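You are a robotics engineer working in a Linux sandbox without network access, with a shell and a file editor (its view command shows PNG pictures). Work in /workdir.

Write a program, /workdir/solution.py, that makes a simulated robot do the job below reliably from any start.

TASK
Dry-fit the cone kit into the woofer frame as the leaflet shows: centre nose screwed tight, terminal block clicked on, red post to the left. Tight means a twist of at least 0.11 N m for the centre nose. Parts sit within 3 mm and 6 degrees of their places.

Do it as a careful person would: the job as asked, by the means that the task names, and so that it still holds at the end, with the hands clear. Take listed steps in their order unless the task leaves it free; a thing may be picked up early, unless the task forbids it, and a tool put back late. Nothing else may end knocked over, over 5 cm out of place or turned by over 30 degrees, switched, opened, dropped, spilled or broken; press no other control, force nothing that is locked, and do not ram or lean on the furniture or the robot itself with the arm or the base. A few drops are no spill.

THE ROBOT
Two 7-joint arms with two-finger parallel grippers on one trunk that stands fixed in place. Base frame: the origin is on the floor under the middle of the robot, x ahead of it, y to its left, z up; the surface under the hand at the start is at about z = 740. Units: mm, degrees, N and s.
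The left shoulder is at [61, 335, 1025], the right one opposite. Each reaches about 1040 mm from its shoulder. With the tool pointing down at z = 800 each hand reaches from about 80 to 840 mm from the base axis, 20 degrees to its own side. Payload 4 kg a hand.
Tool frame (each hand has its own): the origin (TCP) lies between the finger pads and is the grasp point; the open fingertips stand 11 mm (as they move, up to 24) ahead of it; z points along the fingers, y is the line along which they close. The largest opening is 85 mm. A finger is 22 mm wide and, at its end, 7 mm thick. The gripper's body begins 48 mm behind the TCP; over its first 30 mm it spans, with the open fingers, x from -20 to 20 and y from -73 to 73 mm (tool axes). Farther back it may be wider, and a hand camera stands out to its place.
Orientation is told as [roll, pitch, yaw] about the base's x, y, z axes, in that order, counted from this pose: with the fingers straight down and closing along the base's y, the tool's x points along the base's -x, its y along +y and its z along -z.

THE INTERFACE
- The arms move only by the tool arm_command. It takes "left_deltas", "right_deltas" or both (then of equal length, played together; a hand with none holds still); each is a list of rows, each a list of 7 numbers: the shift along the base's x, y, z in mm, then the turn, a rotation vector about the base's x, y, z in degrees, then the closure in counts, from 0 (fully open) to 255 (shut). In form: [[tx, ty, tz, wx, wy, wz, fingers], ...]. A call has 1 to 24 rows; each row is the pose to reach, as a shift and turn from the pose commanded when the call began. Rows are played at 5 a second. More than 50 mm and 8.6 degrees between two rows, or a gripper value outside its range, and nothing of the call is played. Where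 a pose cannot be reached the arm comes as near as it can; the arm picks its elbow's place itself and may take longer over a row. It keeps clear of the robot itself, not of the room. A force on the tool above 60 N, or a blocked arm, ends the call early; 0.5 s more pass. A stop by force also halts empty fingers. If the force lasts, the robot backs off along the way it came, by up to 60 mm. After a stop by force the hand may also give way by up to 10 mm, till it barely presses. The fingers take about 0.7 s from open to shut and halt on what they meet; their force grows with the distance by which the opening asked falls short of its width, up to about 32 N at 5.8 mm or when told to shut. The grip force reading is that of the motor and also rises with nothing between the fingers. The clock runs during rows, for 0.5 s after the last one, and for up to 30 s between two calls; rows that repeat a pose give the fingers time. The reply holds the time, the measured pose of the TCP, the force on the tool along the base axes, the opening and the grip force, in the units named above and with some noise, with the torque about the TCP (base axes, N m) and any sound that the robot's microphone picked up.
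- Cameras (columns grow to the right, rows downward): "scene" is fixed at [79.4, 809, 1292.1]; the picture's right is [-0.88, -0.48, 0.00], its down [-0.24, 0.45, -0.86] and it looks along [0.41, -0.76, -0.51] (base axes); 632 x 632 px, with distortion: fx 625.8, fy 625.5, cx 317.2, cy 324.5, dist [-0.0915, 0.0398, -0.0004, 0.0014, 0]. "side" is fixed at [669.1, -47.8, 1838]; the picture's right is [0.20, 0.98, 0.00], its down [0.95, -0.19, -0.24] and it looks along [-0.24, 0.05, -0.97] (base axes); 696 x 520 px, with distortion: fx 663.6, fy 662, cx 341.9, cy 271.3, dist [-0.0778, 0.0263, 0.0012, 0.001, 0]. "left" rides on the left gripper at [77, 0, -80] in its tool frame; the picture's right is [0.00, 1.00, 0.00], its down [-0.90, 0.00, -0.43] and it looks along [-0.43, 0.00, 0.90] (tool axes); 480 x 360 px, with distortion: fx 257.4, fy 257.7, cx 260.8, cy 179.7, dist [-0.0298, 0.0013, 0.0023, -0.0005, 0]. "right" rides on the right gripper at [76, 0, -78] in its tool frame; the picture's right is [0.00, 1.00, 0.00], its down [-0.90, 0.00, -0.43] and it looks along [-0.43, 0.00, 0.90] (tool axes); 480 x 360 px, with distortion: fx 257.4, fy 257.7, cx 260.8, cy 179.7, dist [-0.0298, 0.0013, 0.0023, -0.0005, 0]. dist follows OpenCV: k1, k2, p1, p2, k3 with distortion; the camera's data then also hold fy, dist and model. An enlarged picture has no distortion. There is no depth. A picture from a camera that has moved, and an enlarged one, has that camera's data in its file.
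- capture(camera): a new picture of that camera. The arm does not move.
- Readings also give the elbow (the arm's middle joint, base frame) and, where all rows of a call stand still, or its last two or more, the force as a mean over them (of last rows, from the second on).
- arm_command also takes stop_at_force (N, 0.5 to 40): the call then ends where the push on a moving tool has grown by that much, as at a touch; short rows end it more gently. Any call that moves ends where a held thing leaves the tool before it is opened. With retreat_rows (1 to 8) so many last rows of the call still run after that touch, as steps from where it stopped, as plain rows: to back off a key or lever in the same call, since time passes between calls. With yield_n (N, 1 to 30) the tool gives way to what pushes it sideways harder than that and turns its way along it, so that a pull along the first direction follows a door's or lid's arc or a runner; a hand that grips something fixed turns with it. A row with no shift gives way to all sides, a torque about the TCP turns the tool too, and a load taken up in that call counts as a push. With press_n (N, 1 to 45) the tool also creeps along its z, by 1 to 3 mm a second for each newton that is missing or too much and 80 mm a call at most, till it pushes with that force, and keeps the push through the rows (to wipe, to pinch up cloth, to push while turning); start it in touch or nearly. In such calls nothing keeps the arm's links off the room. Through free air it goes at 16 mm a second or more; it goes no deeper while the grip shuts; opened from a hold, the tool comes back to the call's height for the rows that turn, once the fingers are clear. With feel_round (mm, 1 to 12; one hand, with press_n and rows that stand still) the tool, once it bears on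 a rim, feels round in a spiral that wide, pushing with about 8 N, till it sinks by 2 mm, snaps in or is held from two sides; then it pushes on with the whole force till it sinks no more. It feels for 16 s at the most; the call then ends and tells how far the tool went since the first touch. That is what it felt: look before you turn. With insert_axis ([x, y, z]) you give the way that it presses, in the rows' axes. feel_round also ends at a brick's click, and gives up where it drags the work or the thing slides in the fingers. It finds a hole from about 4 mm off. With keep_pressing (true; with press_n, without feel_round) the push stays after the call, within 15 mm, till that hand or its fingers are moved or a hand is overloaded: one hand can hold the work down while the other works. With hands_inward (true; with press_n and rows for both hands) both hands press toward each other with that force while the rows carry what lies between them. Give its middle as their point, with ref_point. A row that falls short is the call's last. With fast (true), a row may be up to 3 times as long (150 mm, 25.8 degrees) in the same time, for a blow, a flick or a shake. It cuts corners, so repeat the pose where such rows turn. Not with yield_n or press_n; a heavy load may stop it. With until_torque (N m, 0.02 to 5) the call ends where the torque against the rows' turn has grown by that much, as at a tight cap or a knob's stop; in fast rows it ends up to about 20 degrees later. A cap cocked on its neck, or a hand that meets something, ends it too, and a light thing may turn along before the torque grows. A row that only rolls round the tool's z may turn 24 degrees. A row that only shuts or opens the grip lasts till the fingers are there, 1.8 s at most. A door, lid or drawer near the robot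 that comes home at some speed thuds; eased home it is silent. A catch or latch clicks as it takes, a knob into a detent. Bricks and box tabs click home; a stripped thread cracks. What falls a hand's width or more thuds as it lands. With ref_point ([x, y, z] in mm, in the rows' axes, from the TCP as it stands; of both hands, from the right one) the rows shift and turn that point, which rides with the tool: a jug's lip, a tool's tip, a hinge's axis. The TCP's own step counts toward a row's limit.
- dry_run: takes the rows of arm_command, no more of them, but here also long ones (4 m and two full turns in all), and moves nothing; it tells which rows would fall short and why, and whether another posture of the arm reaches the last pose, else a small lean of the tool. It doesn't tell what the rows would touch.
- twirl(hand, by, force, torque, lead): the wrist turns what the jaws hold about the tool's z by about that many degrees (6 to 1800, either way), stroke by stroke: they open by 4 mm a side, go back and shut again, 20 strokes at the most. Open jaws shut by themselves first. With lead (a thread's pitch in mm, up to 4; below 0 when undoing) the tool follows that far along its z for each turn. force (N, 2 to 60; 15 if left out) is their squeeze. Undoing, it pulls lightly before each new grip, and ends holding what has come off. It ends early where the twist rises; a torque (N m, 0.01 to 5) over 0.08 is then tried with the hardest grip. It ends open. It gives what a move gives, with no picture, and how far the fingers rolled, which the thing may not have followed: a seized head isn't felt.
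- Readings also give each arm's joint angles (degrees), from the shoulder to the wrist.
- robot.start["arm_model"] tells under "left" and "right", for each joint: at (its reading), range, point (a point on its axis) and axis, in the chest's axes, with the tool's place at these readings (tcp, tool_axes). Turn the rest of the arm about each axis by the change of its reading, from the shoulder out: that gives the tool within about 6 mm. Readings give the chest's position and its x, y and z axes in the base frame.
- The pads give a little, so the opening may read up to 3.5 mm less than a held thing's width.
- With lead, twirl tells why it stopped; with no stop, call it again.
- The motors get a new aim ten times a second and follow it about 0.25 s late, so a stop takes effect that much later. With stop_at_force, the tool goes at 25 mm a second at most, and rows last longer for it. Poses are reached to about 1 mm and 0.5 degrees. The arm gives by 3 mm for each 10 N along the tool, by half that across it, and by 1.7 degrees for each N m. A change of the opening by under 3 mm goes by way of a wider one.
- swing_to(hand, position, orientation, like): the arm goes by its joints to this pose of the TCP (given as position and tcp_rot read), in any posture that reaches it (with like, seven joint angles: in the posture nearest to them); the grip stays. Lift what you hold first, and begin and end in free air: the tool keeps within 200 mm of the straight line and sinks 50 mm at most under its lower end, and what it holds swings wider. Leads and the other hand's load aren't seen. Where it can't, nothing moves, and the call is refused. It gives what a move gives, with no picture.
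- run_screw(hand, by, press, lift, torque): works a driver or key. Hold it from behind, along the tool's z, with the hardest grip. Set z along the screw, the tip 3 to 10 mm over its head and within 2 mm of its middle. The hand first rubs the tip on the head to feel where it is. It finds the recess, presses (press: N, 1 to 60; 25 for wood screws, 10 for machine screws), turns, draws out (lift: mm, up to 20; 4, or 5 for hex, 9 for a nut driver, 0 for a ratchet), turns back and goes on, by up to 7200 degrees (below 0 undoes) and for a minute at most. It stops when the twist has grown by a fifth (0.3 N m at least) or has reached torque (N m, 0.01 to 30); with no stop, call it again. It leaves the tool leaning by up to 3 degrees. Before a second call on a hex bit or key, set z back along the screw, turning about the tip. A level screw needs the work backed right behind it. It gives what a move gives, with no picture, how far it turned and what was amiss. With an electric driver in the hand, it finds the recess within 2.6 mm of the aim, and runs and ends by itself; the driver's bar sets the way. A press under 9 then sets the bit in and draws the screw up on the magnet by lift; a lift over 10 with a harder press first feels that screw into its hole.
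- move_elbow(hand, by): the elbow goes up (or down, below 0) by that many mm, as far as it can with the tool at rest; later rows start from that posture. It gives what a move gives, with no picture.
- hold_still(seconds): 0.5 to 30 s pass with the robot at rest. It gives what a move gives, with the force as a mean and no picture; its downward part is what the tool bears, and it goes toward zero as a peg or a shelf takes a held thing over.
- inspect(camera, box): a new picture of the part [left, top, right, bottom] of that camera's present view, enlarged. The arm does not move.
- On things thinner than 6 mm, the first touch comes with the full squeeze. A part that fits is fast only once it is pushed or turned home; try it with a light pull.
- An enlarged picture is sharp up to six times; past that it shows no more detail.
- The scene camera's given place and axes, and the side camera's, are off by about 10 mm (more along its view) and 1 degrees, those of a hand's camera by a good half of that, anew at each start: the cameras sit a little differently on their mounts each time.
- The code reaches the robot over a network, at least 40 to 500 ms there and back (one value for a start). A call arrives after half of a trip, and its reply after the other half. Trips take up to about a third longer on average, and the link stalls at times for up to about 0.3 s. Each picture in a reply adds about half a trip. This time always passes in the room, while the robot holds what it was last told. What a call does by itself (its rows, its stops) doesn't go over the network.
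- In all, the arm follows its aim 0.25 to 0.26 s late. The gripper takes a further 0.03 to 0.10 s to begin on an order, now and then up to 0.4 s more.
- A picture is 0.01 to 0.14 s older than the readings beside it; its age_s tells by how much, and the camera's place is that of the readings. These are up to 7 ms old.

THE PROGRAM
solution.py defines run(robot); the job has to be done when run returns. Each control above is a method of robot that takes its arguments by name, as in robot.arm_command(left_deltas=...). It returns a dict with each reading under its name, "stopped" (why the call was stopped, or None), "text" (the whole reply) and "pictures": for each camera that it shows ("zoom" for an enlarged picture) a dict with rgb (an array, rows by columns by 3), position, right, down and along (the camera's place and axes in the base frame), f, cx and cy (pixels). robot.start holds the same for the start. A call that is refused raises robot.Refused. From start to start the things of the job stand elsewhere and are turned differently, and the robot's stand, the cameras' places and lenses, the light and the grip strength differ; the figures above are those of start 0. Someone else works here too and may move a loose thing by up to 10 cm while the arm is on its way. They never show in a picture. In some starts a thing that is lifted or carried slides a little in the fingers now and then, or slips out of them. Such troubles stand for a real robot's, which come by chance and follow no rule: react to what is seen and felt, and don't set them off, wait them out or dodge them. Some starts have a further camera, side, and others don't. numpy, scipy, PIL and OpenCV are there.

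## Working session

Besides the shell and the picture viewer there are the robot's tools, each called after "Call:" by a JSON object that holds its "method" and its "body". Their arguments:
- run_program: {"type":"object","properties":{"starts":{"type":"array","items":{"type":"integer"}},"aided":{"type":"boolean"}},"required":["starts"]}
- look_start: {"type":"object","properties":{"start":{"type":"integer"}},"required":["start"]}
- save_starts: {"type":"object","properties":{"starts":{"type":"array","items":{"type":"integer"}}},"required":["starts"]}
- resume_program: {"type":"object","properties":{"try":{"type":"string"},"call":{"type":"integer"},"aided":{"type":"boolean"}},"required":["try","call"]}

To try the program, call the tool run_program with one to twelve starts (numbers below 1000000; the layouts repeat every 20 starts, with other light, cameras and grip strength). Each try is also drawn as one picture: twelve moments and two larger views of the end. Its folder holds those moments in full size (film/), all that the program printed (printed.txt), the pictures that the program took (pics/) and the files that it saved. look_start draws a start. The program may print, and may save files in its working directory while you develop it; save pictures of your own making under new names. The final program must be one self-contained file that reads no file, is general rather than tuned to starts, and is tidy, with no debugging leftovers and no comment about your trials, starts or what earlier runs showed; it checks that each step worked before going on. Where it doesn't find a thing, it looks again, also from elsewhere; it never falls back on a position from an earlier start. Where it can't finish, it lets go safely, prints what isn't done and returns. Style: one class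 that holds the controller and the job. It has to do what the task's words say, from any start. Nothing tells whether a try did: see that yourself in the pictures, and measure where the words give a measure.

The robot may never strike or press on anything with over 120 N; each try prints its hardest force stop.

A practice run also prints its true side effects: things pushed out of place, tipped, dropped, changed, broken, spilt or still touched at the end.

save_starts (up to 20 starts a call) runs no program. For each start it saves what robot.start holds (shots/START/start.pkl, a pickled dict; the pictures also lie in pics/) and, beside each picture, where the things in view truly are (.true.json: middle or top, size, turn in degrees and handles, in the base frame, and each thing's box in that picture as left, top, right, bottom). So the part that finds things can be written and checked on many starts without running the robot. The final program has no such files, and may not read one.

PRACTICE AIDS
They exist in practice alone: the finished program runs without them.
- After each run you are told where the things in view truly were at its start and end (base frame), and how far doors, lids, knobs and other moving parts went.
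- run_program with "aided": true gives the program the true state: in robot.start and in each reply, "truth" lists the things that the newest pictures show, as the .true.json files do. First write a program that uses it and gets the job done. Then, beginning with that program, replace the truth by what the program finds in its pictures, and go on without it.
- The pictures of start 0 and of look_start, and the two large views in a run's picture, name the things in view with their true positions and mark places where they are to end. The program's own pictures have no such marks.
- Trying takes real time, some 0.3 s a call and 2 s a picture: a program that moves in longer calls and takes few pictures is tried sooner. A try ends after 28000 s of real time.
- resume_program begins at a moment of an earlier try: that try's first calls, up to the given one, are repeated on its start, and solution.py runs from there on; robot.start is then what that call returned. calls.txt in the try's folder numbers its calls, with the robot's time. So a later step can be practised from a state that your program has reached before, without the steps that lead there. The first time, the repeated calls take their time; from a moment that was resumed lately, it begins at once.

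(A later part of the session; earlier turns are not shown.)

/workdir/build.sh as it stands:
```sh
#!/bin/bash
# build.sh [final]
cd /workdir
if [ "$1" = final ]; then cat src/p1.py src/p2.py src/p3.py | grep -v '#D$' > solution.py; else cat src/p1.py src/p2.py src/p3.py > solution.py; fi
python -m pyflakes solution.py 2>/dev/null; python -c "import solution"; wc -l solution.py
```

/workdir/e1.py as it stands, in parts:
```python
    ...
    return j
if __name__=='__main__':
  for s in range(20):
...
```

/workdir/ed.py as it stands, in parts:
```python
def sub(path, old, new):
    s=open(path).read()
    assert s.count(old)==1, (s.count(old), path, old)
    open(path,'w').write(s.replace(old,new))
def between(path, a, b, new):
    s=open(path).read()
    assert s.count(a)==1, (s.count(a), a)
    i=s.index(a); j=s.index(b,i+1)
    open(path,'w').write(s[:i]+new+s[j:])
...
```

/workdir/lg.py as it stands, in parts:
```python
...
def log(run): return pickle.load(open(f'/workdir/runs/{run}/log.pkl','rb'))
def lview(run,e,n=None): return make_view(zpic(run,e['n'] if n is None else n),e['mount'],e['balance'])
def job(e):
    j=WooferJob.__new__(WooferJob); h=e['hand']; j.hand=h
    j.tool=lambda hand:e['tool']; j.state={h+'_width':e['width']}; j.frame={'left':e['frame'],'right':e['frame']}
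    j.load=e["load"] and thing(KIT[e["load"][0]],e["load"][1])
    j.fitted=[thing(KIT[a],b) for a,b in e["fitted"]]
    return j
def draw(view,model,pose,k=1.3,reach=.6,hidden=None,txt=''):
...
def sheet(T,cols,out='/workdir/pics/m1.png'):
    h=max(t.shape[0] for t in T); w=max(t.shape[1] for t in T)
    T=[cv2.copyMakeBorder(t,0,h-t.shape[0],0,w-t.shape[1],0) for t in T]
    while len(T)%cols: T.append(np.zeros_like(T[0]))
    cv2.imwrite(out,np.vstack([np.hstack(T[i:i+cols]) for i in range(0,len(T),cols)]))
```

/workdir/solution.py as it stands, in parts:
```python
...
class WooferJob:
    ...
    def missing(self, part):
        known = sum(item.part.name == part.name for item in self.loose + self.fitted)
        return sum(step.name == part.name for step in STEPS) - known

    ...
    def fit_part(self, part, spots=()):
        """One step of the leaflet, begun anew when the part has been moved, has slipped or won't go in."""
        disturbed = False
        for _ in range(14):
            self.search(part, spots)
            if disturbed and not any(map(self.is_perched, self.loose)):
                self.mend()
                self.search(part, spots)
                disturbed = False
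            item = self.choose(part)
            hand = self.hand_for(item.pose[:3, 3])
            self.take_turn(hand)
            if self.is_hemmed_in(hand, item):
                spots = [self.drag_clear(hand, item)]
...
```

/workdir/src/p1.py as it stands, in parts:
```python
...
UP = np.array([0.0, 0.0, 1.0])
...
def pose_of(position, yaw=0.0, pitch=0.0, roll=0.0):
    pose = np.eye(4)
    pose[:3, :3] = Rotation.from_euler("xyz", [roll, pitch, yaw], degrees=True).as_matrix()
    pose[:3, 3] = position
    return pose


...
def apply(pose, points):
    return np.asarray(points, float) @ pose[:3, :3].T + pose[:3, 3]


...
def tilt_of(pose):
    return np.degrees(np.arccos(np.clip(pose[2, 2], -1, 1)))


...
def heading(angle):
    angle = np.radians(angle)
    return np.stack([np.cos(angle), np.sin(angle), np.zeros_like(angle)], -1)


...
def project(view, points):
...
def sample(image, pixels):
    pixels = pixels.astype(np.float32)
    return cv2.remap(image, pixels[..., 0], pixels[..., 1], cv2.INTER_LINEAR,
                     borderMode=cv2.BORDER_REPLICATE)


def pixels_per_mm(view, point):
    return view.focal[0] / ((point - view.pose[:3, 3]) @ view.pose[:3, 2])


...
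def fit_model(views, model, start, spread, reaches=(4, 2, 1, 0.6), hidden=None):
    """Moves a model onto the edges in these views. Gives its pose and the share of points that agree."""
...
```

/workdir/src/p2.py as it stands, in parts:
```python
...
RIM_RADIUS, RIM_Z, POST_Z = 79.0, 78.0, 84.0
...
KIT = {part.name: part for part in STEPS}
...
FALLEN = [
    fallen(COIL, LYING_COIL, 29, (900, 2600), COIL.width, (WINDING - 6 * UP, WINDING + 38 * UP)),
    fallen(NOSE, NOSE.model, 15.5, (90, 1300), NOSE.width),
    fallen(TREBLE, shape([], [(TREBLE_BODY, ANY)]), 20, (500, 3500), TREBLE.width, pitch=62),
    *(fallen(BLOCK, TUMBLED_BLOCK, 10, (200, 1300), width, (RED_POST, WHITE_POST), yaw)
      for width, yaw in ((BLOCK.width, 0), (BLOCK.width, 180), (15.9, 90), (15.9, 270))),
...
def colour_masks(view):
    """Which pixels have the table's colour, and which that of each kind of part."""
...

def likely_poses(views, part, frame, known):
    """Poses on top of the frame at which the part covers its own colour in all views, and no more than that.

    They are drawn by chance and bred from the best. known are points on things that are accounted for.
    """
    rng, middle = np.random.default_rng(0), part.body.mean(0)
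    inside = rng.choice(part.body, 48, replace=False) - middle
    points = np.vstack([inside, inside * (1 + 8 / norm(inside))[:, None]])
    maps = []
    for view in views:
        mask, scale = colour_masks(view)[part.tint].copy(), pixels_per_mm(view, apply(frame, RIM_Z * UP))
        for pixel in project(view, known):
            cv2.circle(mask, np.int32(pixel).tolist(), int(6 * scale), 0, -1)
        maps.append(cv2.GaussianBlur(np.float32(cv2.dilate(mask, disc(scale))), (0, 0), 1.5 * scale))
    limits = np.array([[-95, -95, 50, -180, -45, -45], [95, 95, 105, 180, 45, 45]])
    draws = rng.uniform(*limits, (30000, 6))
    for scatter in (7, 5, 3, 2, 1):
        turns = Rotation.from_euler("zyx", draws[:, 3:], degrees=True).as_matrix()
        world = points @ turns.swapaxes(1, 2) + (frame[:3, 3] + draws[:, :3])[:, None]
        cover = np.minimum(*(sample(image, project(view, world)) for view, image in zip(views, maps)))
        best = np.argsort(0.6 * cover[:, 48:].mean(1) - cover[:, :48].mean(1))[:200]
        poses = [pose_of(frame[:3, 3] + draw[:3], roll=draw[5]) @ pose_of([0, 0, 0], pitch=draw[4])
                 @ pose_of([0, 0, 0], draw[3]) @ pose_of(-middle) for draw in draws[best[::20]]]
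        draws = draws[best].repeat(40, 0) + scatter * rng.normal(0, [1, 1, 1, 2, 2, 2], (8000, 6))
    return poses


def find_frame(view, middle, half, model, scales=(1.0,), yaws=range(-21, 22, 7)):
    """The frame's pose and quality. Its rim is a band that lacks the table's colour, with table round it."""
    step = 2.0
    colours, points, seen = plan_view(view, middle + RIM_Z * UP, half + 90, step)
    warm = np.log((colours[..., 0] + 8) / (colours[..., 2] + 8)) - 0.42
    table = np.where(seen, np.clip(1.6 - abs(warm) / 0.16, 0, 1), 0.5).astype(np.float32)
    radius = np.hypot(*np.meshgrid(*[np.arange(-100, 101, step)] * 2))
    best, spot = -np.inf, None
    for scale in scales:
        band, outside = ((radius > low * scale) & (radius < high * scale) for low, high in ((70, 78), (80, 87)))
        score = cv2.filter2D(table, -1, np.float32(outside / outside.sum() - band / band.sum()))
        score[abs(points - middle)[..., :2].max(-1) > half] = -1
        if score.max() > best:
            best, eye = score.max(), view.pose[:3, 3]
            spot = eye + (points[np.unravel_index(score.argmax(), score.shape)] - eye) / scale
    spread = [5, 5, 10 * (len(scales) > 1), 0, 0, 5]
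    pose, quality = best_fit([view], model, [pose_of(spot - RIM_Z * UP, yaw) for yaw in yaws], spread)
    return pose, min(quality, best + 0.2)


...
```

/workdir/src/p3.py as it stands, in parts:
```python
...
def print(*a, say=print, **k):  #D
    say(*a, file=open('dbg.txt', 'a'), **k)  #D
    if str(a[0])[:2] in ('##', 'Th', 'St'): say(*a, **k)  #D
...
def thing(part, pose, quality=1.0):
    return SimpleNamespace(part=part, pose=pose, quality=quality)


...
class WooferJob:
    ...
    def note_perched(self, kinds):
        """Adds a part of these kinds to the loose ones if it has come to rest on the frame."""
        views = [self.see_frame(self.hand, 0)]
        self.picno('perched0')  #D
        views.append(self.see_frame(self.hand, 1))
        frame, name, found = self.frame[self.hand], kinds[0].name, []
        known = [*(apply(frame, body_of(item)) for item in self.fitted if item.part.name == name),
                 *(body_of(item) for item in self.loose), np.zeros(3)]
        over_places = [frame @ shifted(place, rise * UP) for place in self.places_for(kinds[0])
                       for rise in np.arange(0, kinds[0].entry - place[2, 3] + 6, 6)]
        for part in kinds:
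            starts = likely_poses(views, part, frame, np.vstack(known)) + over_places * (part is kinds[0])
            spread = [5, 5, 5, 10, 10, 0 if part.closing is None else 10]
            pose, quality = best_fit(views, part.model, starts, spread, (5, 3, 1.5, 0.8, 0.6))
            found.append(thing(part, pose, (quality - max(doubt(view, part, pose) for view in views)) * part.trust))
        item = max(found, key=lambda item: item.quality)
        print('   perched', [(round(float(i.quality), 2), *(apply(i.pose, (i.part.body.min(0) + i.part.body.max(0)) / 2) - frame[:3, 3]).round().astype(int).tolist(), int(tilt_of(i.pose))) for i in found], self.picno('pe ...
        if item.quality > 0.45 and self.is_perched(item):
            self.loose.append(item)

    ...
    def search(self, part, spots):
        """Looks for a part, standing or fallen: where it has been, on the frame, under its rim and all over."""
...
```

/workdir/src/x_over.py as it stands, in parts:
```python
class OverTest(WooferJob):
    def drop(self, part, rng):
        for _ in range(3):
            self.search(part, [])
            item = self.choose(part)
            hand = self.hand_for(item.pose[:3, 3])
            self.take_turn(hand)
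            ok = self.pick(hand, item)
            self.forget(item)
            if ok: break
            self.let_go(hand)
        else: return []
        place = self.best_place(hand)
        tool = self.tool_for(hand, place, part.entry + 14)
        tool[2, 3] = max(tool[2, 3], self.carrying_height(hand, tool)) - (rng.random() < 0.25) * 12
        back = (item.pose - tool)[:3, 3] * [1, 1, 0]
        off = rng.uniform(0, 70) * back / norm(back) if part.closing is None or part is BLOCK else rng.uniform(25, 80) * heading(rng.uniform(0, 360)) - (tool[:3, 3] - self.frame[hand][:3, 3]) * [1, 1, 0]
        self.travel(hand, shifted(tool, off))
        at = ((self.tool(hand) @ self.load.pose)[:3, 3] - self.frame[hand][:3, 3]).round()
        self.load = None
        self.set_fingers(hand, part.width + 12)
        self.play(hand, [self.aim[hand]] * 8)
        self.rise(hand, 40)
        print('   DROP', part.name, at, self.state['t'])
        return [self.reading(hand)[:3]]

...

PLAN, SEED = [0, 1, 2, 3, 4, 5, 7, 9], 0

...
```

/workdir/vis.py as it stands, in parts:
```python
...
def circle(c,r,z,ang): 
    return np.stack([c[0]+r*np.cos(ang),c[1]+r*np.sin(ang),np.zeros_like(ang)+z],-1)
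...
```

```bash
cd /workdir && cat > t_per.py <<'EOF'
from lg import *
cases=[('031_start0',43),('031_start1',32),('031_start7',32),('031_start15',48),('031_start15',71),('031_start15',88)]
T=[]
for run,n in cases:
    L=log(run); i=[k for k,e in enumerate(L) if e['n']==n and e['tag']=='perched'][0]
    for e in (L[i-1],L[i]):
        v=lview(run,e); im=draw(v,None,None,k=1.0,txt=f'{run} {e["n"]}')
        T.append(im)
print(T[0].shape)
T=[cv2.resize(t,(480,360),interpolation=cv2.INTER_AREA) for t in T]
sheet(T,4)
EOF
python t_per.py
```

```text
(no output)
```

View /workdir/pics/m1.png

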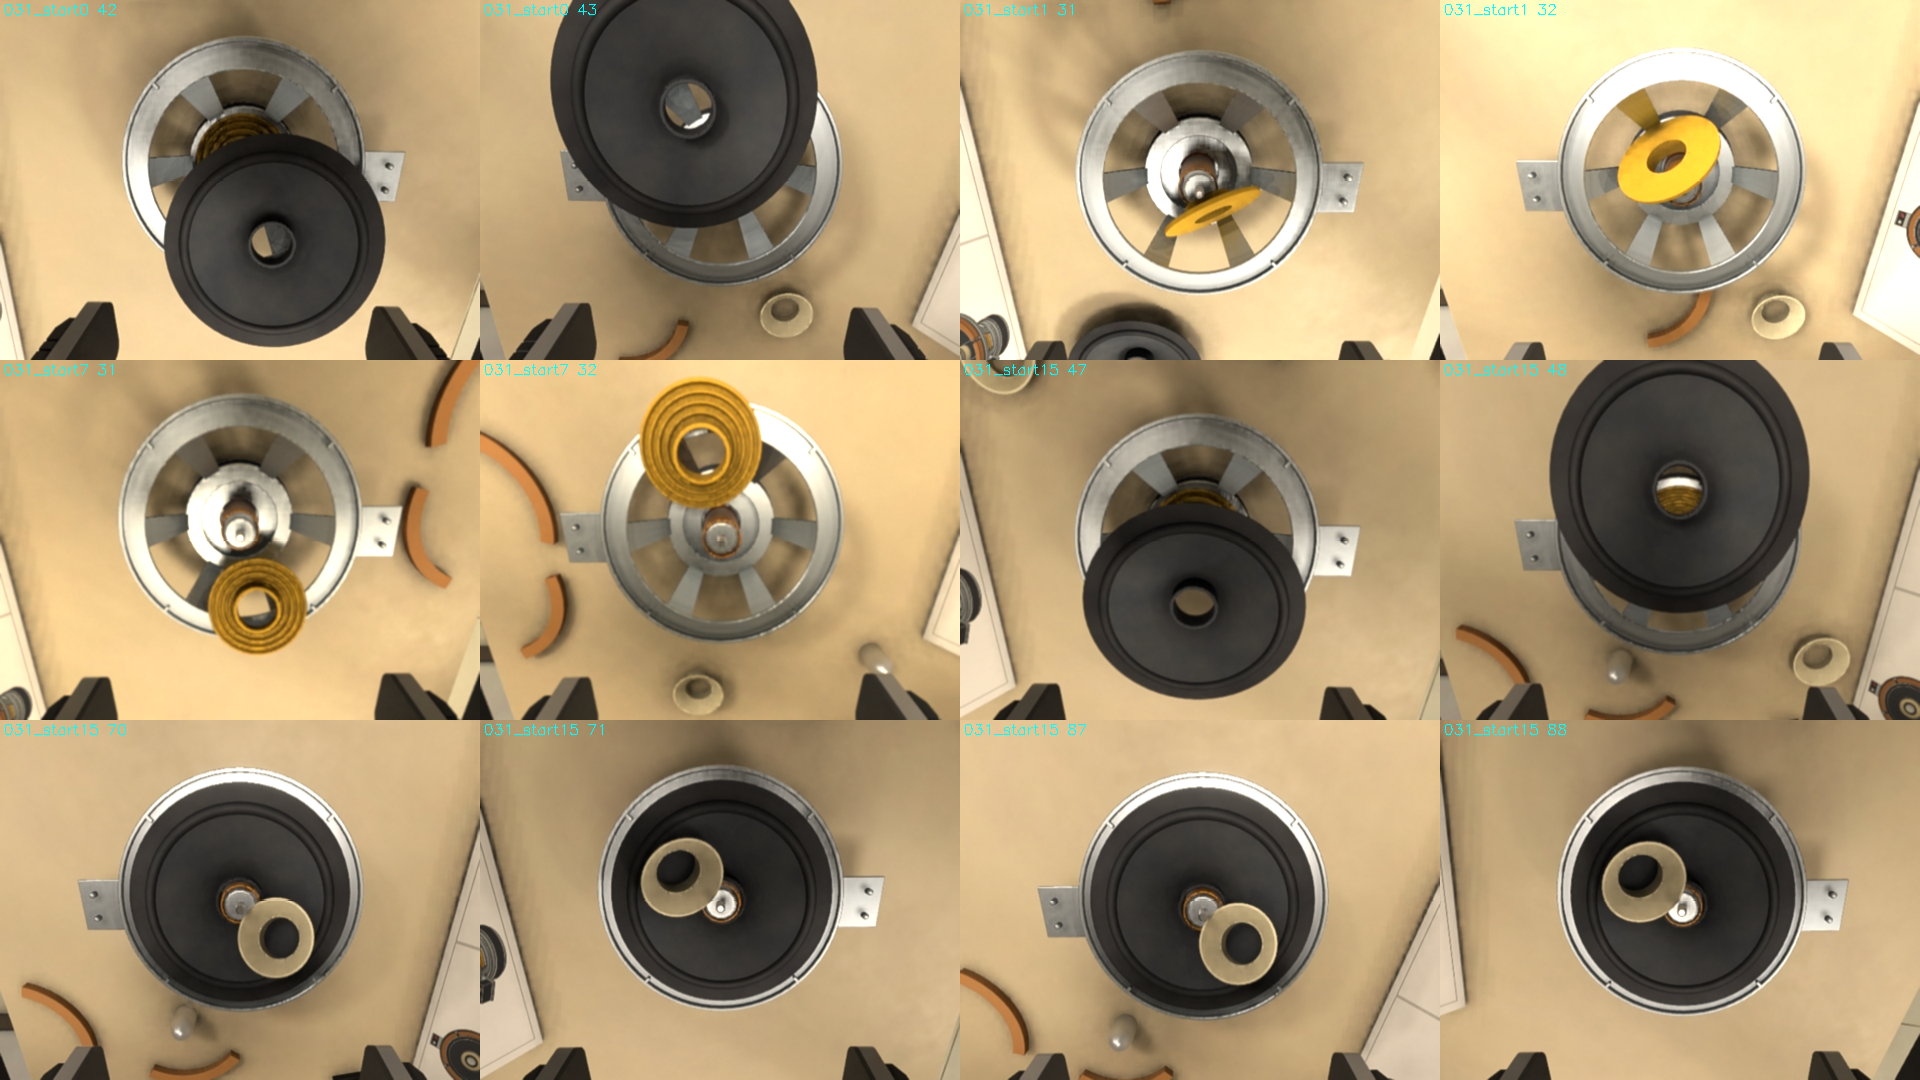

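```bash
cd /workdir && python - <<'EOF'
import glob,re,os
import numpy as np
seen=set()
n=0
for d in sorted(glob.glob('runs/0[12]*_start*')):
    f=d+'/dbg.txt'
    if not os.path.exists(f): f=d+'/printed.txt'
    if not os.path.exists(f): continue
    t=open(f).read()
    if 'DROP' in t or 'TUCK' in t: continue
    m=re.search(r'FRAME \[([-\d.]+), ([-\d.]+)',t)
    if not m: continue
    n+=1
    fx,fy=map(float,m.groups())
    L=t.split('\n')
    for i,l in enumerate(L):
        if 'left the tool' in l:
            mm=re.search(r'STOP (\w+) ([\d.]+) \[\s*([-\d.]+)\s+([-\d.]+)\s+([-\d.]+)',l)
            prev=[p for p in L[:i] if re.match(r'^(voice|spider|woofer|treble|centre|gasket|terminal)',p)]
            if mm and prev:
                pm=re.search(r't ([\d.]+) at \[\s*([-\d.]+)\s+([-\d.]+)',prev[-1])
                x,y,z=map(float,mm.groups()[2:])
                print(d[5:],prev[-1][:8],'dt',round(float(mm.group(2))-float(pm.group(1)),1) if pm else None,'from pick',round(np.hypot(x-float(pm.group(2)),y-float(pm.group(3)))) if pm else None,'from frame',round(np.hypot(x-fx,y-fy)),'z',z)
print(n)
EOF
```

```text
016_start10 voice co dt None from pick None from frame 112 z 914.7
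016_start9 voice co dt None from pick None from frame 88 z 913.3
017_start1 terminal dt 8.9 from pick 183 from frame 234 z 902.9
017_start10 terminal dt 8.8 from pick 203 from frame 112 z 907.2
018_start21 terminal dt 9.5 from pick 235 from frame 184 z 903.8
018_start26 gasket a dt 6.6 from pick 3 from frame 149 z 904.3
019_start10 voice co dt 7.7 from pick 7 from frame 105 z 904.2
019_start9 terminal dt 8.2 from pick 2 from frame 332 z 903.5
020_start12 voice co dt 12.5 from pick 48 from frame 189 z 873.7
020_start12 woofer c dt 6.2 from pick 1 from frame 378 z 879.7
021_start12 centre n dt 12.9 from pick 5 from frame 237 z 885.3
021_start12 centre n dt 13.6 from pick 4 from frame 239 z 885.5
022_start40 terminal dt 9.1 from pick 232 from frame 195 z 903.7
022_start44 centre n dt 21.9 from pick 430 from frame 185 z 884.4
022_start44 centre n dt 6.8 from pick 1 from frame 220 z 885.3
022_start45 woofer c dt 36.0 from pick 211 from frame 1 z 842.6
026_start55 terminal dt 10.0 from pick 258 from frame 70 z 903.3
027_start15 centre n dt 7.1 from pick 2 from frame 142 z 885.1
027_start15 gasket a dt 15.7 from pick 147 from frame 157 z 774.0
028_start209 woofer c dt 8.0 from pick 168 from frame 18 z 879.0
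028_start211 centre n dt 8.6 from pick 3 from frame 122 z 885.4
028_start217 spider r dt 5.9 from pick 0 from frame 278 z 875.3
029_start300 gasket a dt 11.5 from pick 411 from frame 70 z 903.7
029_start304 woofer c dt 8.9 from pick 1 from frame 343 z 879.8
029_start305 gasket a dt 8.5 from pick 199 from frame 70 z 904.4
92
```

```bash
cd /workdir && cat > t_per.py <<'EOF'
from lg import *
import re,time
from multiprocessing import Pool
def cases():
    out=[]
    for d in sorted(glob.glob('/workdir/runs/03[1-9]_start*')):
        run=d.split('/')[-1]
        try: L=log(run); t=open(d+'/dbg.txt').read().split('\n')
        except Exception: continue
        name=None; seen=[]
        for l in t:
            m=re.search(r'DROP ([a-z ]+) \[',l)
            if m: name=m.group(1)
            m=re.search(r'## mend ([a-z ]+)',l)
            if m: name=m.group(1)
            m=re.match(r'   perched .* #(\d+) (\[.*\])$',l)
            if m and name:
                n=int(m.group(1)); truth=eval(m.group(2))
                if any(nm==name and len(tr)==len(truth) and all(np.abs(np.subtract(a,b)).max()<4 for a,b in zip(tr,truth)) for nm,tr in seen): continue
                seen.append((name,truth))
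                i=[k for k,e in enumerate(L) if e['n']==n and e['tag']=='perched'][0]
                j=max(k for k in range(i) if L[k]['tag']=='perched0')
                out.append((run,L[j],L[i],name,truth))
    return out
def centre(i,frame): return apply(i.pose,(i.part.body.min(0)+i.part.body.max(0))/2)-frame[:3,3]
def one(c):
    run,e0,e1,name,truth=c
    views=[lview(run,e0),lview(run,e1)]
    j=job(e1); j.loose=[]; j.zooms=0; j.last_truth=[]
    it=iter(views); j.see_frame=lambda h,s:next(it); j.picno=lambda tag='':''
    res=[]
    globals()['print']=lambda *a,**k:res.append(a)
    t=time.time()
    part=KIT[name]; j.note_perched([part,*(f for f in FALLEN if f.name==name)])
    return f"{run} {e1['n']} {name[:6]} {res[-1][1]} truth {truth} {time.time()-t:.1f}s", views, (j.loose or [None])[0]
if __name__=='__main__':
    import builtins
    C=cases()
    if len(sys.argv)>1: C=[c for c in C if c[3].startswith(sys.argv[1])]
    T=[]
    with Pool(4) as p:
        for txt,views,item in p.map(one,C):
            builtins.print(txt)
            for v in views: T.append(cv2.resize(draw(v,item and item.part.model,item and item.pose,k=1.0,txt=txt[:22]),(400,300),interpolation=cv2.INTER_AREA))
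    sheet(T,4)
EOF
nproc; OMP_NUM_THREADS=1 python t_per.py
cat > t_m.py <<'EOF'
from t_per import *
T=[]
for run,e0,e1,name,truth in cases():
    if name in('woofer cone','treble cone') and len(T)<12:
        for e in (e0,e1):
            v=lview(run,e); m=colour_masks(v)[KIT[name].tint]
            T.append(cv2.resize(np.dstack([m*255]*3),(400,300)))
sheet(T,4,'/workdir/pics/m2.png')
EOF
python t_m.py
```

```text
2multiprocessing.pool.RemoteTraceback: 
"""
Traceback (most recent call last):
  File "/workdir/t_per.py", line 35, in one
    return f"{run} {e1['n']} {name[:6]} {res[-1][1]} truth {truth} {time.time()-t:.1f}s", views, (j.loose or [None])[0]
                                         ~~~^^^^
IndexError: list index out of range
"""

The above exception was the direct cause of the following exception:

Traceback (most recent call last):
  File "/workdir/t_per.py", line 42, in <module>
    for txt,views,item in p.map(one,C):
                          ~~~~~^^^^^^^
IndexError: list index out of range
```

View /workdir/pics/m2.png

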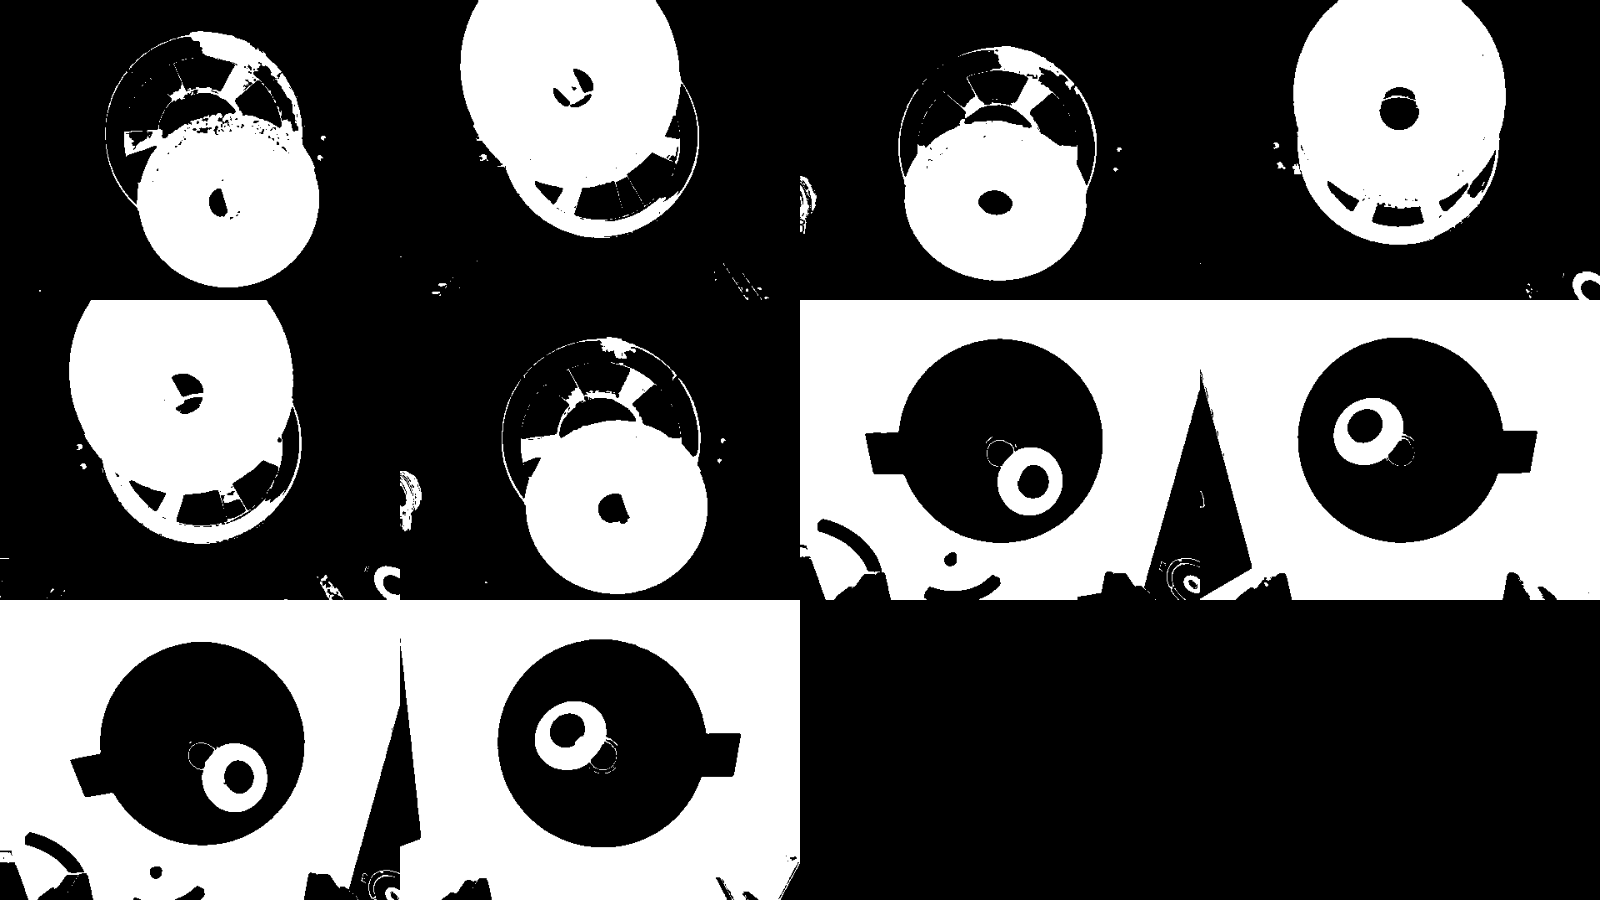

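```bash
cd /workdir && python - <<'EOF'
s=open('t_per.py').read()
s=s.replace("globals()['print']=lambda *a,**k:res.append(a)","import lg; lg.print=lambda *a,**k:res.append(a)").replace("Pool(4)","Pool(2)")
open('t_per.py','w').write(s)
EOF
cat ed.py; cat > t_m.py <<'EOF'
from t_per import *
import builtins
for run,e0,e1,name,truth in cases():
    if name in('woofer cone','treble cone','spider ring'):
        views=[lview(run,e0),lview(run,e1)]; part=KIT[name]; fr=e1['frame']
        P=likely_poses(views,part,fr,np.zeros((1,3)))
        builtins.print(run,e1['n'],name,truth)
        for p in P[:3]:
            f,q=fit_model(views,part.model,p,[5,5,5,10,10,0],(5,3,1.5,.8,.6))
            builtins.print('   ',centre(thing(part,p),fr).round(),int(tilt_of(p)),'->',centre(thing(part,f),fr).round(),int(tilt_of(f)),round(q,2))
EOF
OMP_NUM_THREADS=1 python t_m.py
```

```text
def sub(path, old, new):
    s=open(path).read()
    assert s.count(old)==1, (s.count(old), path, old)
    open(path,'w').write(s.replace(old,new))
def between(path, a, b, new):
    s=open(path).read()
    assert s.count(a)==1, (s.count(a), a)
    i=s.index(a); j=s.index(b,i+1)
    open(path,'w').write(s[:i]+new+s[j:])
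p1,p2,p3='/workdir/src/p1.py','/workdir/src/p2.py','/workdir/src/p3.py'
031_start0 32 spider ring [(-10, 67, 84, 0)]
    [-11.  68.  68.] 56 -> [-12.  68.  69.] 50 0.33
    [-12.  71.  79.] 10 -> [-11.  69.  84.] 0 0.87
    [-10.  71.  82.] 5 -> [-11.  69.  84.] 0 0.87
031_start0 43 woofer cone [(-20, 42, 87, 10)]
    [-21.  49.  72.] 14 -> [-18.  46.  76.] 23 0.39
    [-23.  47.  70.] 21 -> [-25.  46.  67.] 19 0.48
    [-21.  49.  71.] 20 -> [-24.  44.  77.] 27 0.4
031_start0 91 spider ring [(1, 0, 42, 0)]
    [-93.  63.  71.] 30 -> [-90.  62.  76.] 26 0.06
    [-93.  61.  71.] 32 -> [-92.  62.  68.] 27 0.05
    [-97.  56.  68.] 38 -> [-99.  56.  67.] 37 0.04
031_start1 32 spider ring [(-5, 14, 65, 119)]
    [-9. 19. 63.] 69 -> [-10.  19.  65.] 67 0.29
    [-11.  22.  57.] 64 -> [-12.  23.  51.] 66 0.26
    [-12.  25.  47.] 69 -> [-14.  25.  45.] 66 0.25
031_start15 32 spider ring [(14, 30, 85, 9)]
    [13. 33. 79.] 37 -> [14. 33. 84.] 35 0.3
    [13. 22. 71.] 54 -> [13. 24. 75.] 51 0.31
    [14. 30. 79.] 26 -> [14. 29. 85.] 9 0.93
031_start15 48 woofer cone [(2, 37, 83, 6)]
    [ 1. 36. 64.] 46 -> [ 1. 35. 60.] 43 0.26
    [ 4. 29. 76.] 9 -> [ 6. 29. 80.] 13 0.41
    [ 1. 32. 71.] 53 -> [ 5. 30. 70.] 51 0.26
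031_start15 52 woofer cone [(-11, 44, 87, 9)]
    [-12.  42.  75.] 48 -> [-12.  41.  73.] 43 0.2
    [-14.  52.  70.] 15 -> [-18.  49.  76.] 22 0.31
    [-13.  42.  73.] 43 -> [-15.  41.  72.] 40 0.18
031_start15 71 treble cone [(26, -21, 77, 30)]
    [-36. -86. 109.] 76 -> [-36. -86. 109.] 76 0.0
    [-29. -89. 101.] 61 -> [-28. -90. 102.] 62 0.17
    [ 17. -22.  75.] 32 -> [ 18. -20.  74.] 27 0.21
031_start15 80 treble cone [(28, -16, 76, 28)]
    [-71. -57. 106.] 47 -> [-70. -60. 106.] 38 0.09
    [-73. -57. 102.] 66 -> [-70. -60. 103.] 57 0.06
    [-74. -56. 106.] 19 -> [-73. -54. 108.] 17 0.08
031_start7 32 spider ring [(-11, 52, 80, 15)]
    [-13.  60.  67.] 24 -> [-13.  58.  71.] 15 0.32
    [-14.  60.  71.] 29 -> [-14.  59.  74.] 30 0.28
    [-14.  61.  67.] 27 -> [-14.  61.  68.] 21 0.27
```

```bash
cd /workdir && python - <<'EOF'
from ed import *
between(p2,"def likely_poses(","def find_frame(",'''def likely_poses(views, part, frame, known):
    """Poses on top of the frame at which the part covers its own colour in all views, and no more than that.

    They are drawn by chance and bred from the best. known are points on things that are accounted for.
    """
    def merit(view, mask, world, reach):
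        pixels = np.float32(project(view, world))
        rim = np.take_along_axis(pixels, (ways @ pixels.swapaxes(1, 2)).argmax(2)[..., None], 1)
        step = ways * reach * pixels_per_mm(view, top)
        return sample(mask, pixels).mean(1) + (sample(mask, rim - step) - sample(mask, rim + step)).mean(1)

    rng, middle, top = np.random.default_rng(0), part.body.mean(0), apply(frame, RIM_Z * UP)
    points, ways = rng.choice(part.body, 64, replace=False) - middle, np.float32(heading(np.arange(0, 360, 20))[:, :2])
    masks = [np.float32(colour_masks(view)[part.tint]) for view in views]
    for view, mask in zip(views, masks):
        for pixel in project(view, known):
            cv2.circle(mask, np.int32(pixel).tolist(), int(6 * pixels_per_mm(view, top)), 0, -1)
        mask[:] = cv2.GaussianBlur(mask, (0, 0), pixels_per_mm(view, top))
    draws = rng.uniform([-95, -95, 55, -180, -40, -40], [95, 95, 100, 180, 40, 40], (30000, 6))
    for reach in (8, 6, 4, 3, 2, 1.5):
        turns = Rotation.from_euler("zyx", draws[:, 3:], degrees=True).as_matrix()
        world = points @ turns.swapaxes(1, 2) + (frame[:3, 3] + draws[:, :3])[:, None]
        best = draws[np.argsort(-np.minimum(*(merit(view, mask, world, reach) for view, mask in zip(views, masks))))]
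        draws = best[:200].repeat(30, 0) + reach * rng.normal(0, [0.6, 0.6, 0.9, 2, 2, 2], (6000, 6))
    return [pose_of(frame[:3, 3] + draw[:3], roll=draw[5]) @ pose_of([0, 0, 0], pitch=draw[4])
            @ pose_of([0, 0, 0], draw[3]) @ pose_of(-middle) for draw in best[:100:5]]


''')
EOF
OMP_NUM_THREADS=1 python t_m.py;  OMP_NUM_THREADS=1 python t_per.py
```

```text
031_start0 32 spider ring [(-10, 67, 84, 0)]
    [-11.  70.  82.] 2 -> [-11.  69.  84.] 0 0.87
    [-11.  70.  81.] 3 -> [-11.  69.  84.] 0 0.87
    [-11.  70.  81.] 7 -> [-11.  69.  84.] 0 0.86
031_start0 43 woofer cone [(-20, 42, 87, 10)]
    [-19.  30.  83.] 82 -> [-20.  30.  85.] 83 0.13
    [-19.  36.  81.] 76 -> [-16.  36.  76.] 76 0.1
    [-20.  36.  83.] 80 -> [-21.  37.  84.] 80 0.1
031_start0 91 spider ring [(1, 0, 42, 0)]
    [-61.   5.  53.] 73 -> [-61.   6.  53.] 68 0.06
    [-60.   5.  58.] 64 -> [-62.   3.  58.] 63 0.05
    [-64.   5.  57.] 62 -> [-64.   5.  59.] 65 0.06
031_start1 32 spider ring [(-5, 14, 65, 119)]
    [-11.  26.  52.] 71 -> [-12.  26.  46.] 72 0.25
    [-11.  25.  56.] 71 -> [-14.  25.  46.] 72 0.28
    [-11.  25.  53.] 71 -> [-13.  24.  49.] 70 0.26
031_start15 32 spider ring [(14, 30, 85, 9)]
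    [14. 29. 78.] 21 -> [14. 29. 85.] 9 0.93
    [14. 29. 76.] 21 -> [14. 29. 85.] 9 0.93
    [14. 29. 80.] 17 -> [14. 29. 85.] 9 0.93
031_start15 48 woofer cone [(2, 37, 83, 6)]
    [ 1. 37. 79.] 9 -> [ 2. 36. 84.] 5 0.93
    [ 2. 37. 79.] 93 -> [ 2. 37. 83.] 94 0.09
    [ 1. 40. 77.] 81 -> [ 1. 40. 77.] 81 0.0
031_start15 52 woofer cone [(-11, 44, 87, 9)]
    [-12.  46.  83.] 8 -> [-12.  45.  86.] 8 0.85
    [-13.  50.  90.] 94 -> [-13.  50.  90.] 92 0.11
    [-13.  26.  83.] 83 -> [-13.  27.  84.] 82 0.09
031_start15 71 treble cone [(26, -21, 77, 30)]
    [ 25. -21.  77.] 28 -> [ 26. -21.  77.] 30 0.96
    [ 26. -21.  79.] 29 -> [ 26. -21.  77.] 30 0.96
    [ 26. -21.  75.] 27 -> [ 26. -21.  77.] 30 0.97
031_start15 80 treble cone [(28, -16, 76, 28)]
    [ 27. -16.  77.] 23 -> [ 28. -16.  76.] 27 0.96
    [ 28. -16.  76.] 26 -> [ 28. -16.  76.] 27 0.96
    [ 29. -15.  76.] 29 -> [ 28. -16.  76.] 27 0.97
031_start7 32 spider ring [(-11, 52, 80, 15)]
    [-12.  53.  74.] 16 -> [-12.  52.  80.] 15 0.94
    [-11.  53.  74.] 20 -> [-12.  52.  80.] 15 0.94
    [-14.  52.  73.] 26 -> [-12.  52.  80.] 15 0.94
031_start0 21 voice  [(0.71, 21, -11, 66, 4), (0.17, 21, -4, 70, 74)] truth [(20, -12, 65, 5)] 8.4s
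031_start0 32 spider [(0.87, -11, 69, 84, 0)] truth [(-10, 67, 84, 0)] 4.2s
031_start0 43 woofer [(0.4, 1, -4, 82, 6)] truth [(-20, 42, 87, 10)] 4.0s
031_start0 91 spider [(0.12, 0, 0, 41, 13)] truth [(1, 0, 42, 0)] 4.7s
031_start1 21 voice  [(0.69, -40, -11, 76, 61), (0.71, -41, -12, 76, 42)] truth [(-38, -11, 76, 60)] 7.9s
031_start1 32 spider [(0.38, -11, 22, 67, 60)] truth [(-5, 14, 65, 119)] 3.7s
031_start15 21 voice  [(0.88, -3, 30, 65, 0), (0.24, -3, 30, 66, 88)] truth [(-2, 29, 65, 0)] 7.4s
031_start15 32 spider [(0.94, 14, 29, 85, 9)] truth [(14, 30, 85, 9)] 4.5s
031_start15 48 woofer [(0.94, 2, 36, 84, 5)] truth [(2, 37, 83, 6)] 3.3s
031_start15 52 woofer [(0.86, -12, 45, 86, 8)] truth [(-11, 44, 87, 9)] 3.8s
031_start15 71 treble [(0.97, 26, -21, 77, 30), (0.9, 26, -22, 82, 35)] truth [(26, -21, 77, 30)] 7.0s
031_start15 80 treble [(0.97, 28, -16, 76, 27), (0.82, 29, -16, 82, 34)] truth [(28, -16, 76, 28)] 7.5s
031_start7 21 voice  [(0.76, 7, 23, 65, 5), (0.19, 6, 29, 70, 72)] truth [(6, 21, 65, 5)] 7.0s
031_start7 32 spider [(0.94, -12, 52, 80, 15)] truth [(-11, 52, 80, 15)] 4.5s
```

```bash
cd /workdir && python - <<'EOF'
from ed import *
sub(p2,'''    draws = rng.uniform([-95, -95, 55, -180, -40, -40], [95, 95, 100, 180, 40, 40], (30000, 6))
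''','''    limits = np.array([[-95, -95, 45, -360, -42, -42], [95, 95, 105, 360, 42, 42]])
    draws = rng.uniform(*limits, (30000, 6))
''')
sub(p2,'''        draws = best[:200].repeat(30, 0) + reach * rng.normal(0, [0.6, 0.6, 0.9, 2, 2, 2], (6000, 6))
''','''        draws = (best[:200].repeat(30, 0) + reach * rng.normal(0, [0.6, 0.6, 0.9, 2, 2, 2], (6000, 6))).clip(*limits)
''')
EOF
OMP_NUM_THREADS=1 python t_per.py
```

```text
031_start0 21 voice  [(0.71, 21, -11, 66, 4), (-0.11, 18, 0, 69, 43)] truth [(20, -12, 65, 5)] 7.6s
031_start0 32 spider [(0.87, -11, 69, 84, 0)] truth [(-10, 67, 84, 0)] 4.0s
031_start0 43 woofer [(0.96, -20, 44, 87, 9)] truth [(-20, 42, 87, 10)] 4.0s
031_start0 91 spider [(0.16, 31, -19, 54, 36)] truth [(1, 0, 42, 0)] 4.4s
031_start1 21 voice  [(0.69, -40, -11, 76, 60), (0.72, -41, -12, 76, 47)] truth [(-38, -11, 76, 60)] 7.1s
031_start1 32 spider [(0.24, 1, 2, 66, 9)] truth [(-5, 14, 65, 119)] 4.6s
031_start15 21 voice  [(0.88, -3, 30, 65, 0), (0.29, -12, 21, 73, 49)] truth [(-2, 29, 65, 0)] 8.2s
031_start15 32 spider [(0.94, 14, 29, 85, 9)] truth [(14, 30, 85, 9)] 5.1s
031_start15 48 woofer [(0.95, 2, 36, 84, 5)] truth [(2, 37, 83, 6)] 4.3s
031_start15 52 woofer [(0.87, -12, 45, 86, 8)] truth [(-11, 44, 87, 9)] 4.2s
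031_start15 71 treble [(0.97, 26, -21, 77, 30), (0.9, 27, -19, 81, 52)] truth [(26, -21, 77, 30)] 7.0s
031_start15 80 treble [(0.97, 28, -16, 76, 27), (0.83, 29, -16, 81, 34)] truth [(28, -16, 76, 28)] 7.3s
031_start7 21 voice  [(0.75, 6, 23, 65, 5), (-0.05, 1, 34, 73, 55)] truth [(6, 21, 65, 5)] 7.3s
031_start7 32 spider [(0.94, -12, 52, 80, 15)] truth [(-11, 52, 80, 15)] 3.8s
```

```bash
cd /workdir && python - <<'EOF'
from ed import *
sub(p3,"            if disturbed and not any(map(self.is_perched, self.loose)):","            if disturbed and not self.missing(part) and not any(map(self.is_perched, self.loose)):")
sub('src/x_over.py',"PLAN, SEED = [0, 1, 2, 3, 4, 5, 7, 9], 0","PLAN, SEED = [2, 3, 5, 7, 9], 1")
sub('src/x_over.py',"off = rng.uniform(0, 70) * back","off = 70 * rng.random() ** 2 * back")
EOF
./build.sh && cat src/x_over.py >> solution.py
```

```text
1608 solution.py
```

Call:
{"method": "run_program", "body": {"starts": [0,1,7,15], "aided": true}}

```text
start 0: the program ran to its end; ended at 1084 s after 496 calls; force stops 0; side effects: none; picture: runs/032_start0/film.png
truly, at the start (base frame, mm): voice coil middle [595.0, -3.0, 769.0], turned 69.0 degrees; spider ring middle [417.0, 442.0, 746.0], turned -2.0 degrees; woofer cone middle [387.0, 259.0, 755.0], turned -1.0 degrees; treble cone middle [548.0, -85.0, 750.0], turned 114.0 degrees; gasket arc middle [414.0, -143.0, 745.0], turned -142.0 degrees; gasket arc middle [470.0, -402.0, 745.0], turned 118.0 degrees; gasket arc middle [543.0, -230.0, 745.0], turned 81.0 degrees; gasket arc middle [359.0, -275.0, 745.0], turned 64.0 degrees; centre nose middle [660.0, -270.0, 760.0], turned 178.0 degrees; terminal block middle [642.0, -324.0, 750.0], turned -57.0 degrees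; woofer frame middle [466.0, 60.0, 782.0], turned -90.0 degrees; leaflet middle [799.0, 97.0, 873.0], turned -95.0 degrees
truly, at the end (base frame, mm): voice coil middle [480.0, 60.0, 781.0], turned 52.0 degrees; spider ring middle [480.0, 60.0, 782.0], turned -4.0 degrees; woofer cone middle [480.0, 61.0, 803.0], turned -4.0 degrees; treble cone middle [482.0, 59.0, 817.0], turned 169.0 degrees; gasket arc middle [479.0, -1.0, 820.0], turned 179.0 degrees; gasket arc middle [420.0, 62.0, 820.0], turned 89.0 degrees; gasket arc middle [541.0, 58.0, 820.0], turned -92.0 degrees; gasket arc middle [482.0, 122.0, 820.0], turned -1.0 degrees; centre nose middle [480.0, 60.0, 833.0], turned -180.0 degrees; terminal block middle [434.0, -9.0, 748.0], turned 129.0 degrees; bezel ring middle [360.0, 620.0, 755.0], turned -90.0 degrees; round grille middle [460.0, 620.0, 744.0], turned -90.0 degrees; torn driver middle [560.0, 620.0, 754.0], turned -90.0 degrees; woofer frame middle [466.0, 60.0, 782.0], turned -91.0 degrees
## FAILED the frame was lost from sight

start 1: the program ran to its end; ended at 1777 s after 835 calls; force stops 0; side effects: none; picture: runs/032_start1/film.png
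truly, at the start (base frame, mm): voice coil middle [317.0, 32.0, 769.0], turned -172.0 degrees; spider ring middle [316.0, 366.0, 746.0], turned -149.0 degrees; woofer cone middle [546.0, 275.0, 755.0], turned -111.0 degrees; treble cone middle [577.0, -84.0, 750.0], turned -76.0 degrees; gasket arc middle [436.0, -374.0, 745.0], turned 78.0 degrees; gasket arc middle [365.0, -259.0, 745.0], turned -159.0 degrees; gasket arc middle [544.0, -337.0, 745.0], turned -86.0 degrees; gasket arc middle [484.0, -95.0, 745.0], turned -129.0 degrees; centre nose middle [684.0, -200.0, 760.0], turned -164.0 degrees; terminal block middle [712.0, -281.0, 750.0], turned -27.0 degrees; woofer frame middle [466.0, 60.0, 782.0], turned -90.0 degrees; leaflet middle [761.0, 116.0, 873.0], turned -92.0 degrees
truly, at the end (base frame, mm): voice coil middle [481.0, 61.0, 781.0], turned -171.0 degrees; spider ring middle [480.0, 60.0, 782.0], turned -149.0 degrees; woofer cone middle [481.0, 61.0, 803.0], turned -124.0 degrees; treble cone middle [480.0, 61.0, 814.0], turned -61.0 degrees; gasket arc middle [418.0, 61.0, 820.0], turned 90.0 degrees; gasket arc middle [401.0, 80.0, 822.0], turned -178.0 degrees; gasket arc middle [542.0, 61.0, 820.0], turned -90.0 degrees; gasket arc middle [664.0, 52.0, 754.0], turned -48.0 degrees; centre nose middle [480.0, 61.0, 833.0], turned -159.0 degrees; terminal block middle [712.0, -281.0, 750.0], turned -27.0 degrees; bezel ring middle [360.0, 620.0, 755.0], turned -90.0 degrees; round grille middle [460.0, 620.0, 744.0], turned -90.0 degrees; woofer frame middle [467.0, 61.0, 782.0], turned -90.0 degrees
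## FAILED the gasket arc was not found

start 7: the program ran to its end; ended at 1556 s after 700 calls; force stops 0; side effects: none; picture: runs/032_start7/film.png
truly, at the start (base frame, mm): voice coil middle [536.0, 89.0, 769.0], turned 59.0 degrees; spider ring middle [399.0, 273.0, 746.0], turned -167.0 degrees; woofer cone middle [561.0, 291.0, 755.0], turned 56.0 degrees; treble cone middle [457.0, -219.0, 750.0], turned -96.0 degrees; gasket arc middle [317.0, -14.0, 745.0], turned -62.0 degrees; gasket arc middle [389.0, -449.0, 745.0], turned -96.0 degrees; gasket arc middle [661.0, -311.0, 745.0], turned -38.0 degrees; gasket arc middle [312.0, -137.0, 745.0], turned -119.0 degrees; centre nose middle [636.0, -179.0, 760.0], turned -34.0 degrees; terminal block middle [443.0, -367.0, 750.0], turned -144.0 degrees; woofer frame middle [467.0, -40.0, 782.0], turned -90.0 degrees; leaflet middle [789.0, 46.0, 873.0], turned -93.0 degrees; torn driver middle [560.0, 520.0, 754.0], turned -90.0 degrees
truly, at the end (base frame, mm): voice coil middle [480.0, -41.0, 781.0], turned 53.0 degrees; spider ring middle [480.0, -41.0, 782.0], turned -168.0 degrees; woofer cone middle [480.0, -40.0, 803.0], turned 54.0 degrees; treble cone middle [480.0, -41.0, 814.0], turned -89.0 degrees; gasket arc middle [494.0, -25.0, 812.0], turned 161.0 degrees; gasket arc middle [352.0, -214.0, 754.0], turned -158.0 degrees; gasket arc middle [478.0, 20.0, 820.0], turned 4.0 degrees; gasket arc middle [542.0, -39.0, 820.0], turned -91.0 degrees; centre nose middle [480.0, -40.0, 833.0], turned -30.0 degrees; terminal block middle [443.0, -367.0, 750.0], turned -144.0 degrees; bezel ring middle [360.0, 520.0, 755.0], turned -90.0 degrees; round grille middle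 [460.0, 520.0, 744.0], turned -90.0 degrees; torn driver middle [560.0, 520.0, 754.0], turned -90.0 degrees; driver middle [440.0, 620.0, 754.0], turned -90.0 degrees
## FAILED the gasket arc was not found

start 15: the program crashed; ended at 1270 s after 564 calls; force stops 0; side effects: none; picture: runs/032_start15/film.png
truly, at the start (base frame, mm): voice coil middle [443.0, 104.0, 769.0], turned -135.0 degrees; spider ring middle [567.0, 83.0, 746.0], turned 145.0 degrees; woofer cone middle [493.0, 252.0, 755.0], turned 92.0 degrees; treble cone middle [614.0, -211.0, 750.0], turned -178.0 degrees; gasket arc middle [303.0, -224.0, 745.0], turned -58.0 degrees; gasket arc middle [373.0, -415.0, 745.0], turned -75.0 degrees; gasket arc middle [429.0, -288.0, 745.0], turned -167.0 degrees; gasket arc middle [578.0, -358.0, 745.0], turned -176.0 degrees; centre nose middle [423.0, -220.0, 760.0], turned 178.0 degrees; terminal block middle [597.0, -305.0, 750.0], turned 12.0 degrees; woofer frame middle [466.0, -90.0, 782.0], turned -90.0 degrees; leaflet middle [761.0, -140.0, 873.0], turned -91.0 degrees
truly, at the end (base frame, mm): voice coil middle [479.0, -89.0, 781.0], turned -127.0 degrees; spider ring middle [480.0, -90.0, 782.0], turned 145.0 degrees; woofer cone middle [479.0, -89.0, 803.0], turned 105.0 degrees; treble cone middle [479.0, -89.0, 814.0], turned 178.0 degrees; gasket arc middle [481.0, -28.0, 820.0], turned -1.0 degrees; gasket arc middle [540.0, -89.0, 820.0], turned -91.0 degrees; gasket arc middle [458.0, -95.0, 813.0], turned 82.0 degrees; gasket arc middle [479.0, -151.0, 820.0], turned -180.0 degrees; centre nose middle [480.0, -90.0, 833.0], turned 160.0 degrees; terminal block middle [597.0, -305.0, 750.0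], turned 12.0 degrees; woofer frame middle [466.0, -90.0, 782.0], turned -91.0 degrees; leaflet middle [761.0, -140.0, 873.0], turned -91.0 degrees
Traceback (most recent call last):
  File "solution.py", line 1656, in run
    OverTest(robot).run()
    ~~~~~~~~~~~~~~~~~~~^^
  File "solution.py", line 1643, in run
    self.fit_part(part, spots)
    ~~~~~~~~~~~~~^^^^^^^^^^^^^
  File "solution.py", line 1541, in fit_part
    self.search(part, spots)
    ~~~~~~~~~~~^^^^^^^^^^^^^
  File "solution.py", line 1177, in search
    self.peer(spot, kinds, 13, side=side)
    ~~~~~~~~~^^^^^^^^^^^^^^^^^^^^^^^^^^^^
  File "solution.py", line 1169, in peer
    self.note_parts([self.look_at(hand, point, 170 - 2 * (ahead - 13), 340, ahead, yaw=yaw)], kinds)
                     ~~~~~~~~~~~~^^^^^^^^^^^^^^^^^^^^^^^^^^^^^^^^^^^^^^^^^^^^^^^^^^^^^^^^^^
  File "solution.py", line 974, in look_at
    self.travel(hand, max(tools, key=lambda tool: self.merit(hand, tool, hand_boxes(85), obstacles, yaw)))
    ~~~~~~~~~~~^^^^^^^^^^^^^^^^^^^^^^^^^^^^^^^^^^^^^^^^^^^^^^^^^^^^^^^^^^^^^^^^^^^^^^^^^^^^^^^^^^^^^^^^^^^
  File "solution.py", line 913, in travel
    if norm(stop - before) > 0.01 and not self.move(hand, stop, rest=rest * (norm(stop - goal) < 0.01)):
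                                          ~~~~~~~~~^^^^^^^^^^^^^^^^^^^^^^^^^^^^^^^^^^^^^^^^^^^^^^^^^^^^
  File "solution.py", line 856, in move
    if not self.play(hand, path + path[-1:] * rest * (call == calls - 1), **options):
           ~~~~~~~~~^^^^^^^^^^^^^^^^^^^^^^^^^^^^^^^^^^^^^^^^^^^^^^^^^^^^^^^^^^^^^^^^
  File "solution.py", line 796, in play
    self.accept(self.robot.arm_command(**{hand + "_deltas": np.array(rows).tolist()}, **options))
                ~~~~~~~~~~~~~~~~~~~~~~^^^^^^^^^^^^^^^^^^^^^^^^^^^^^^^^^^^^^^^^^^^^^^^^^^^^^^^^^^
Refused: row 2 steps farther than a row can; nothing moved
```

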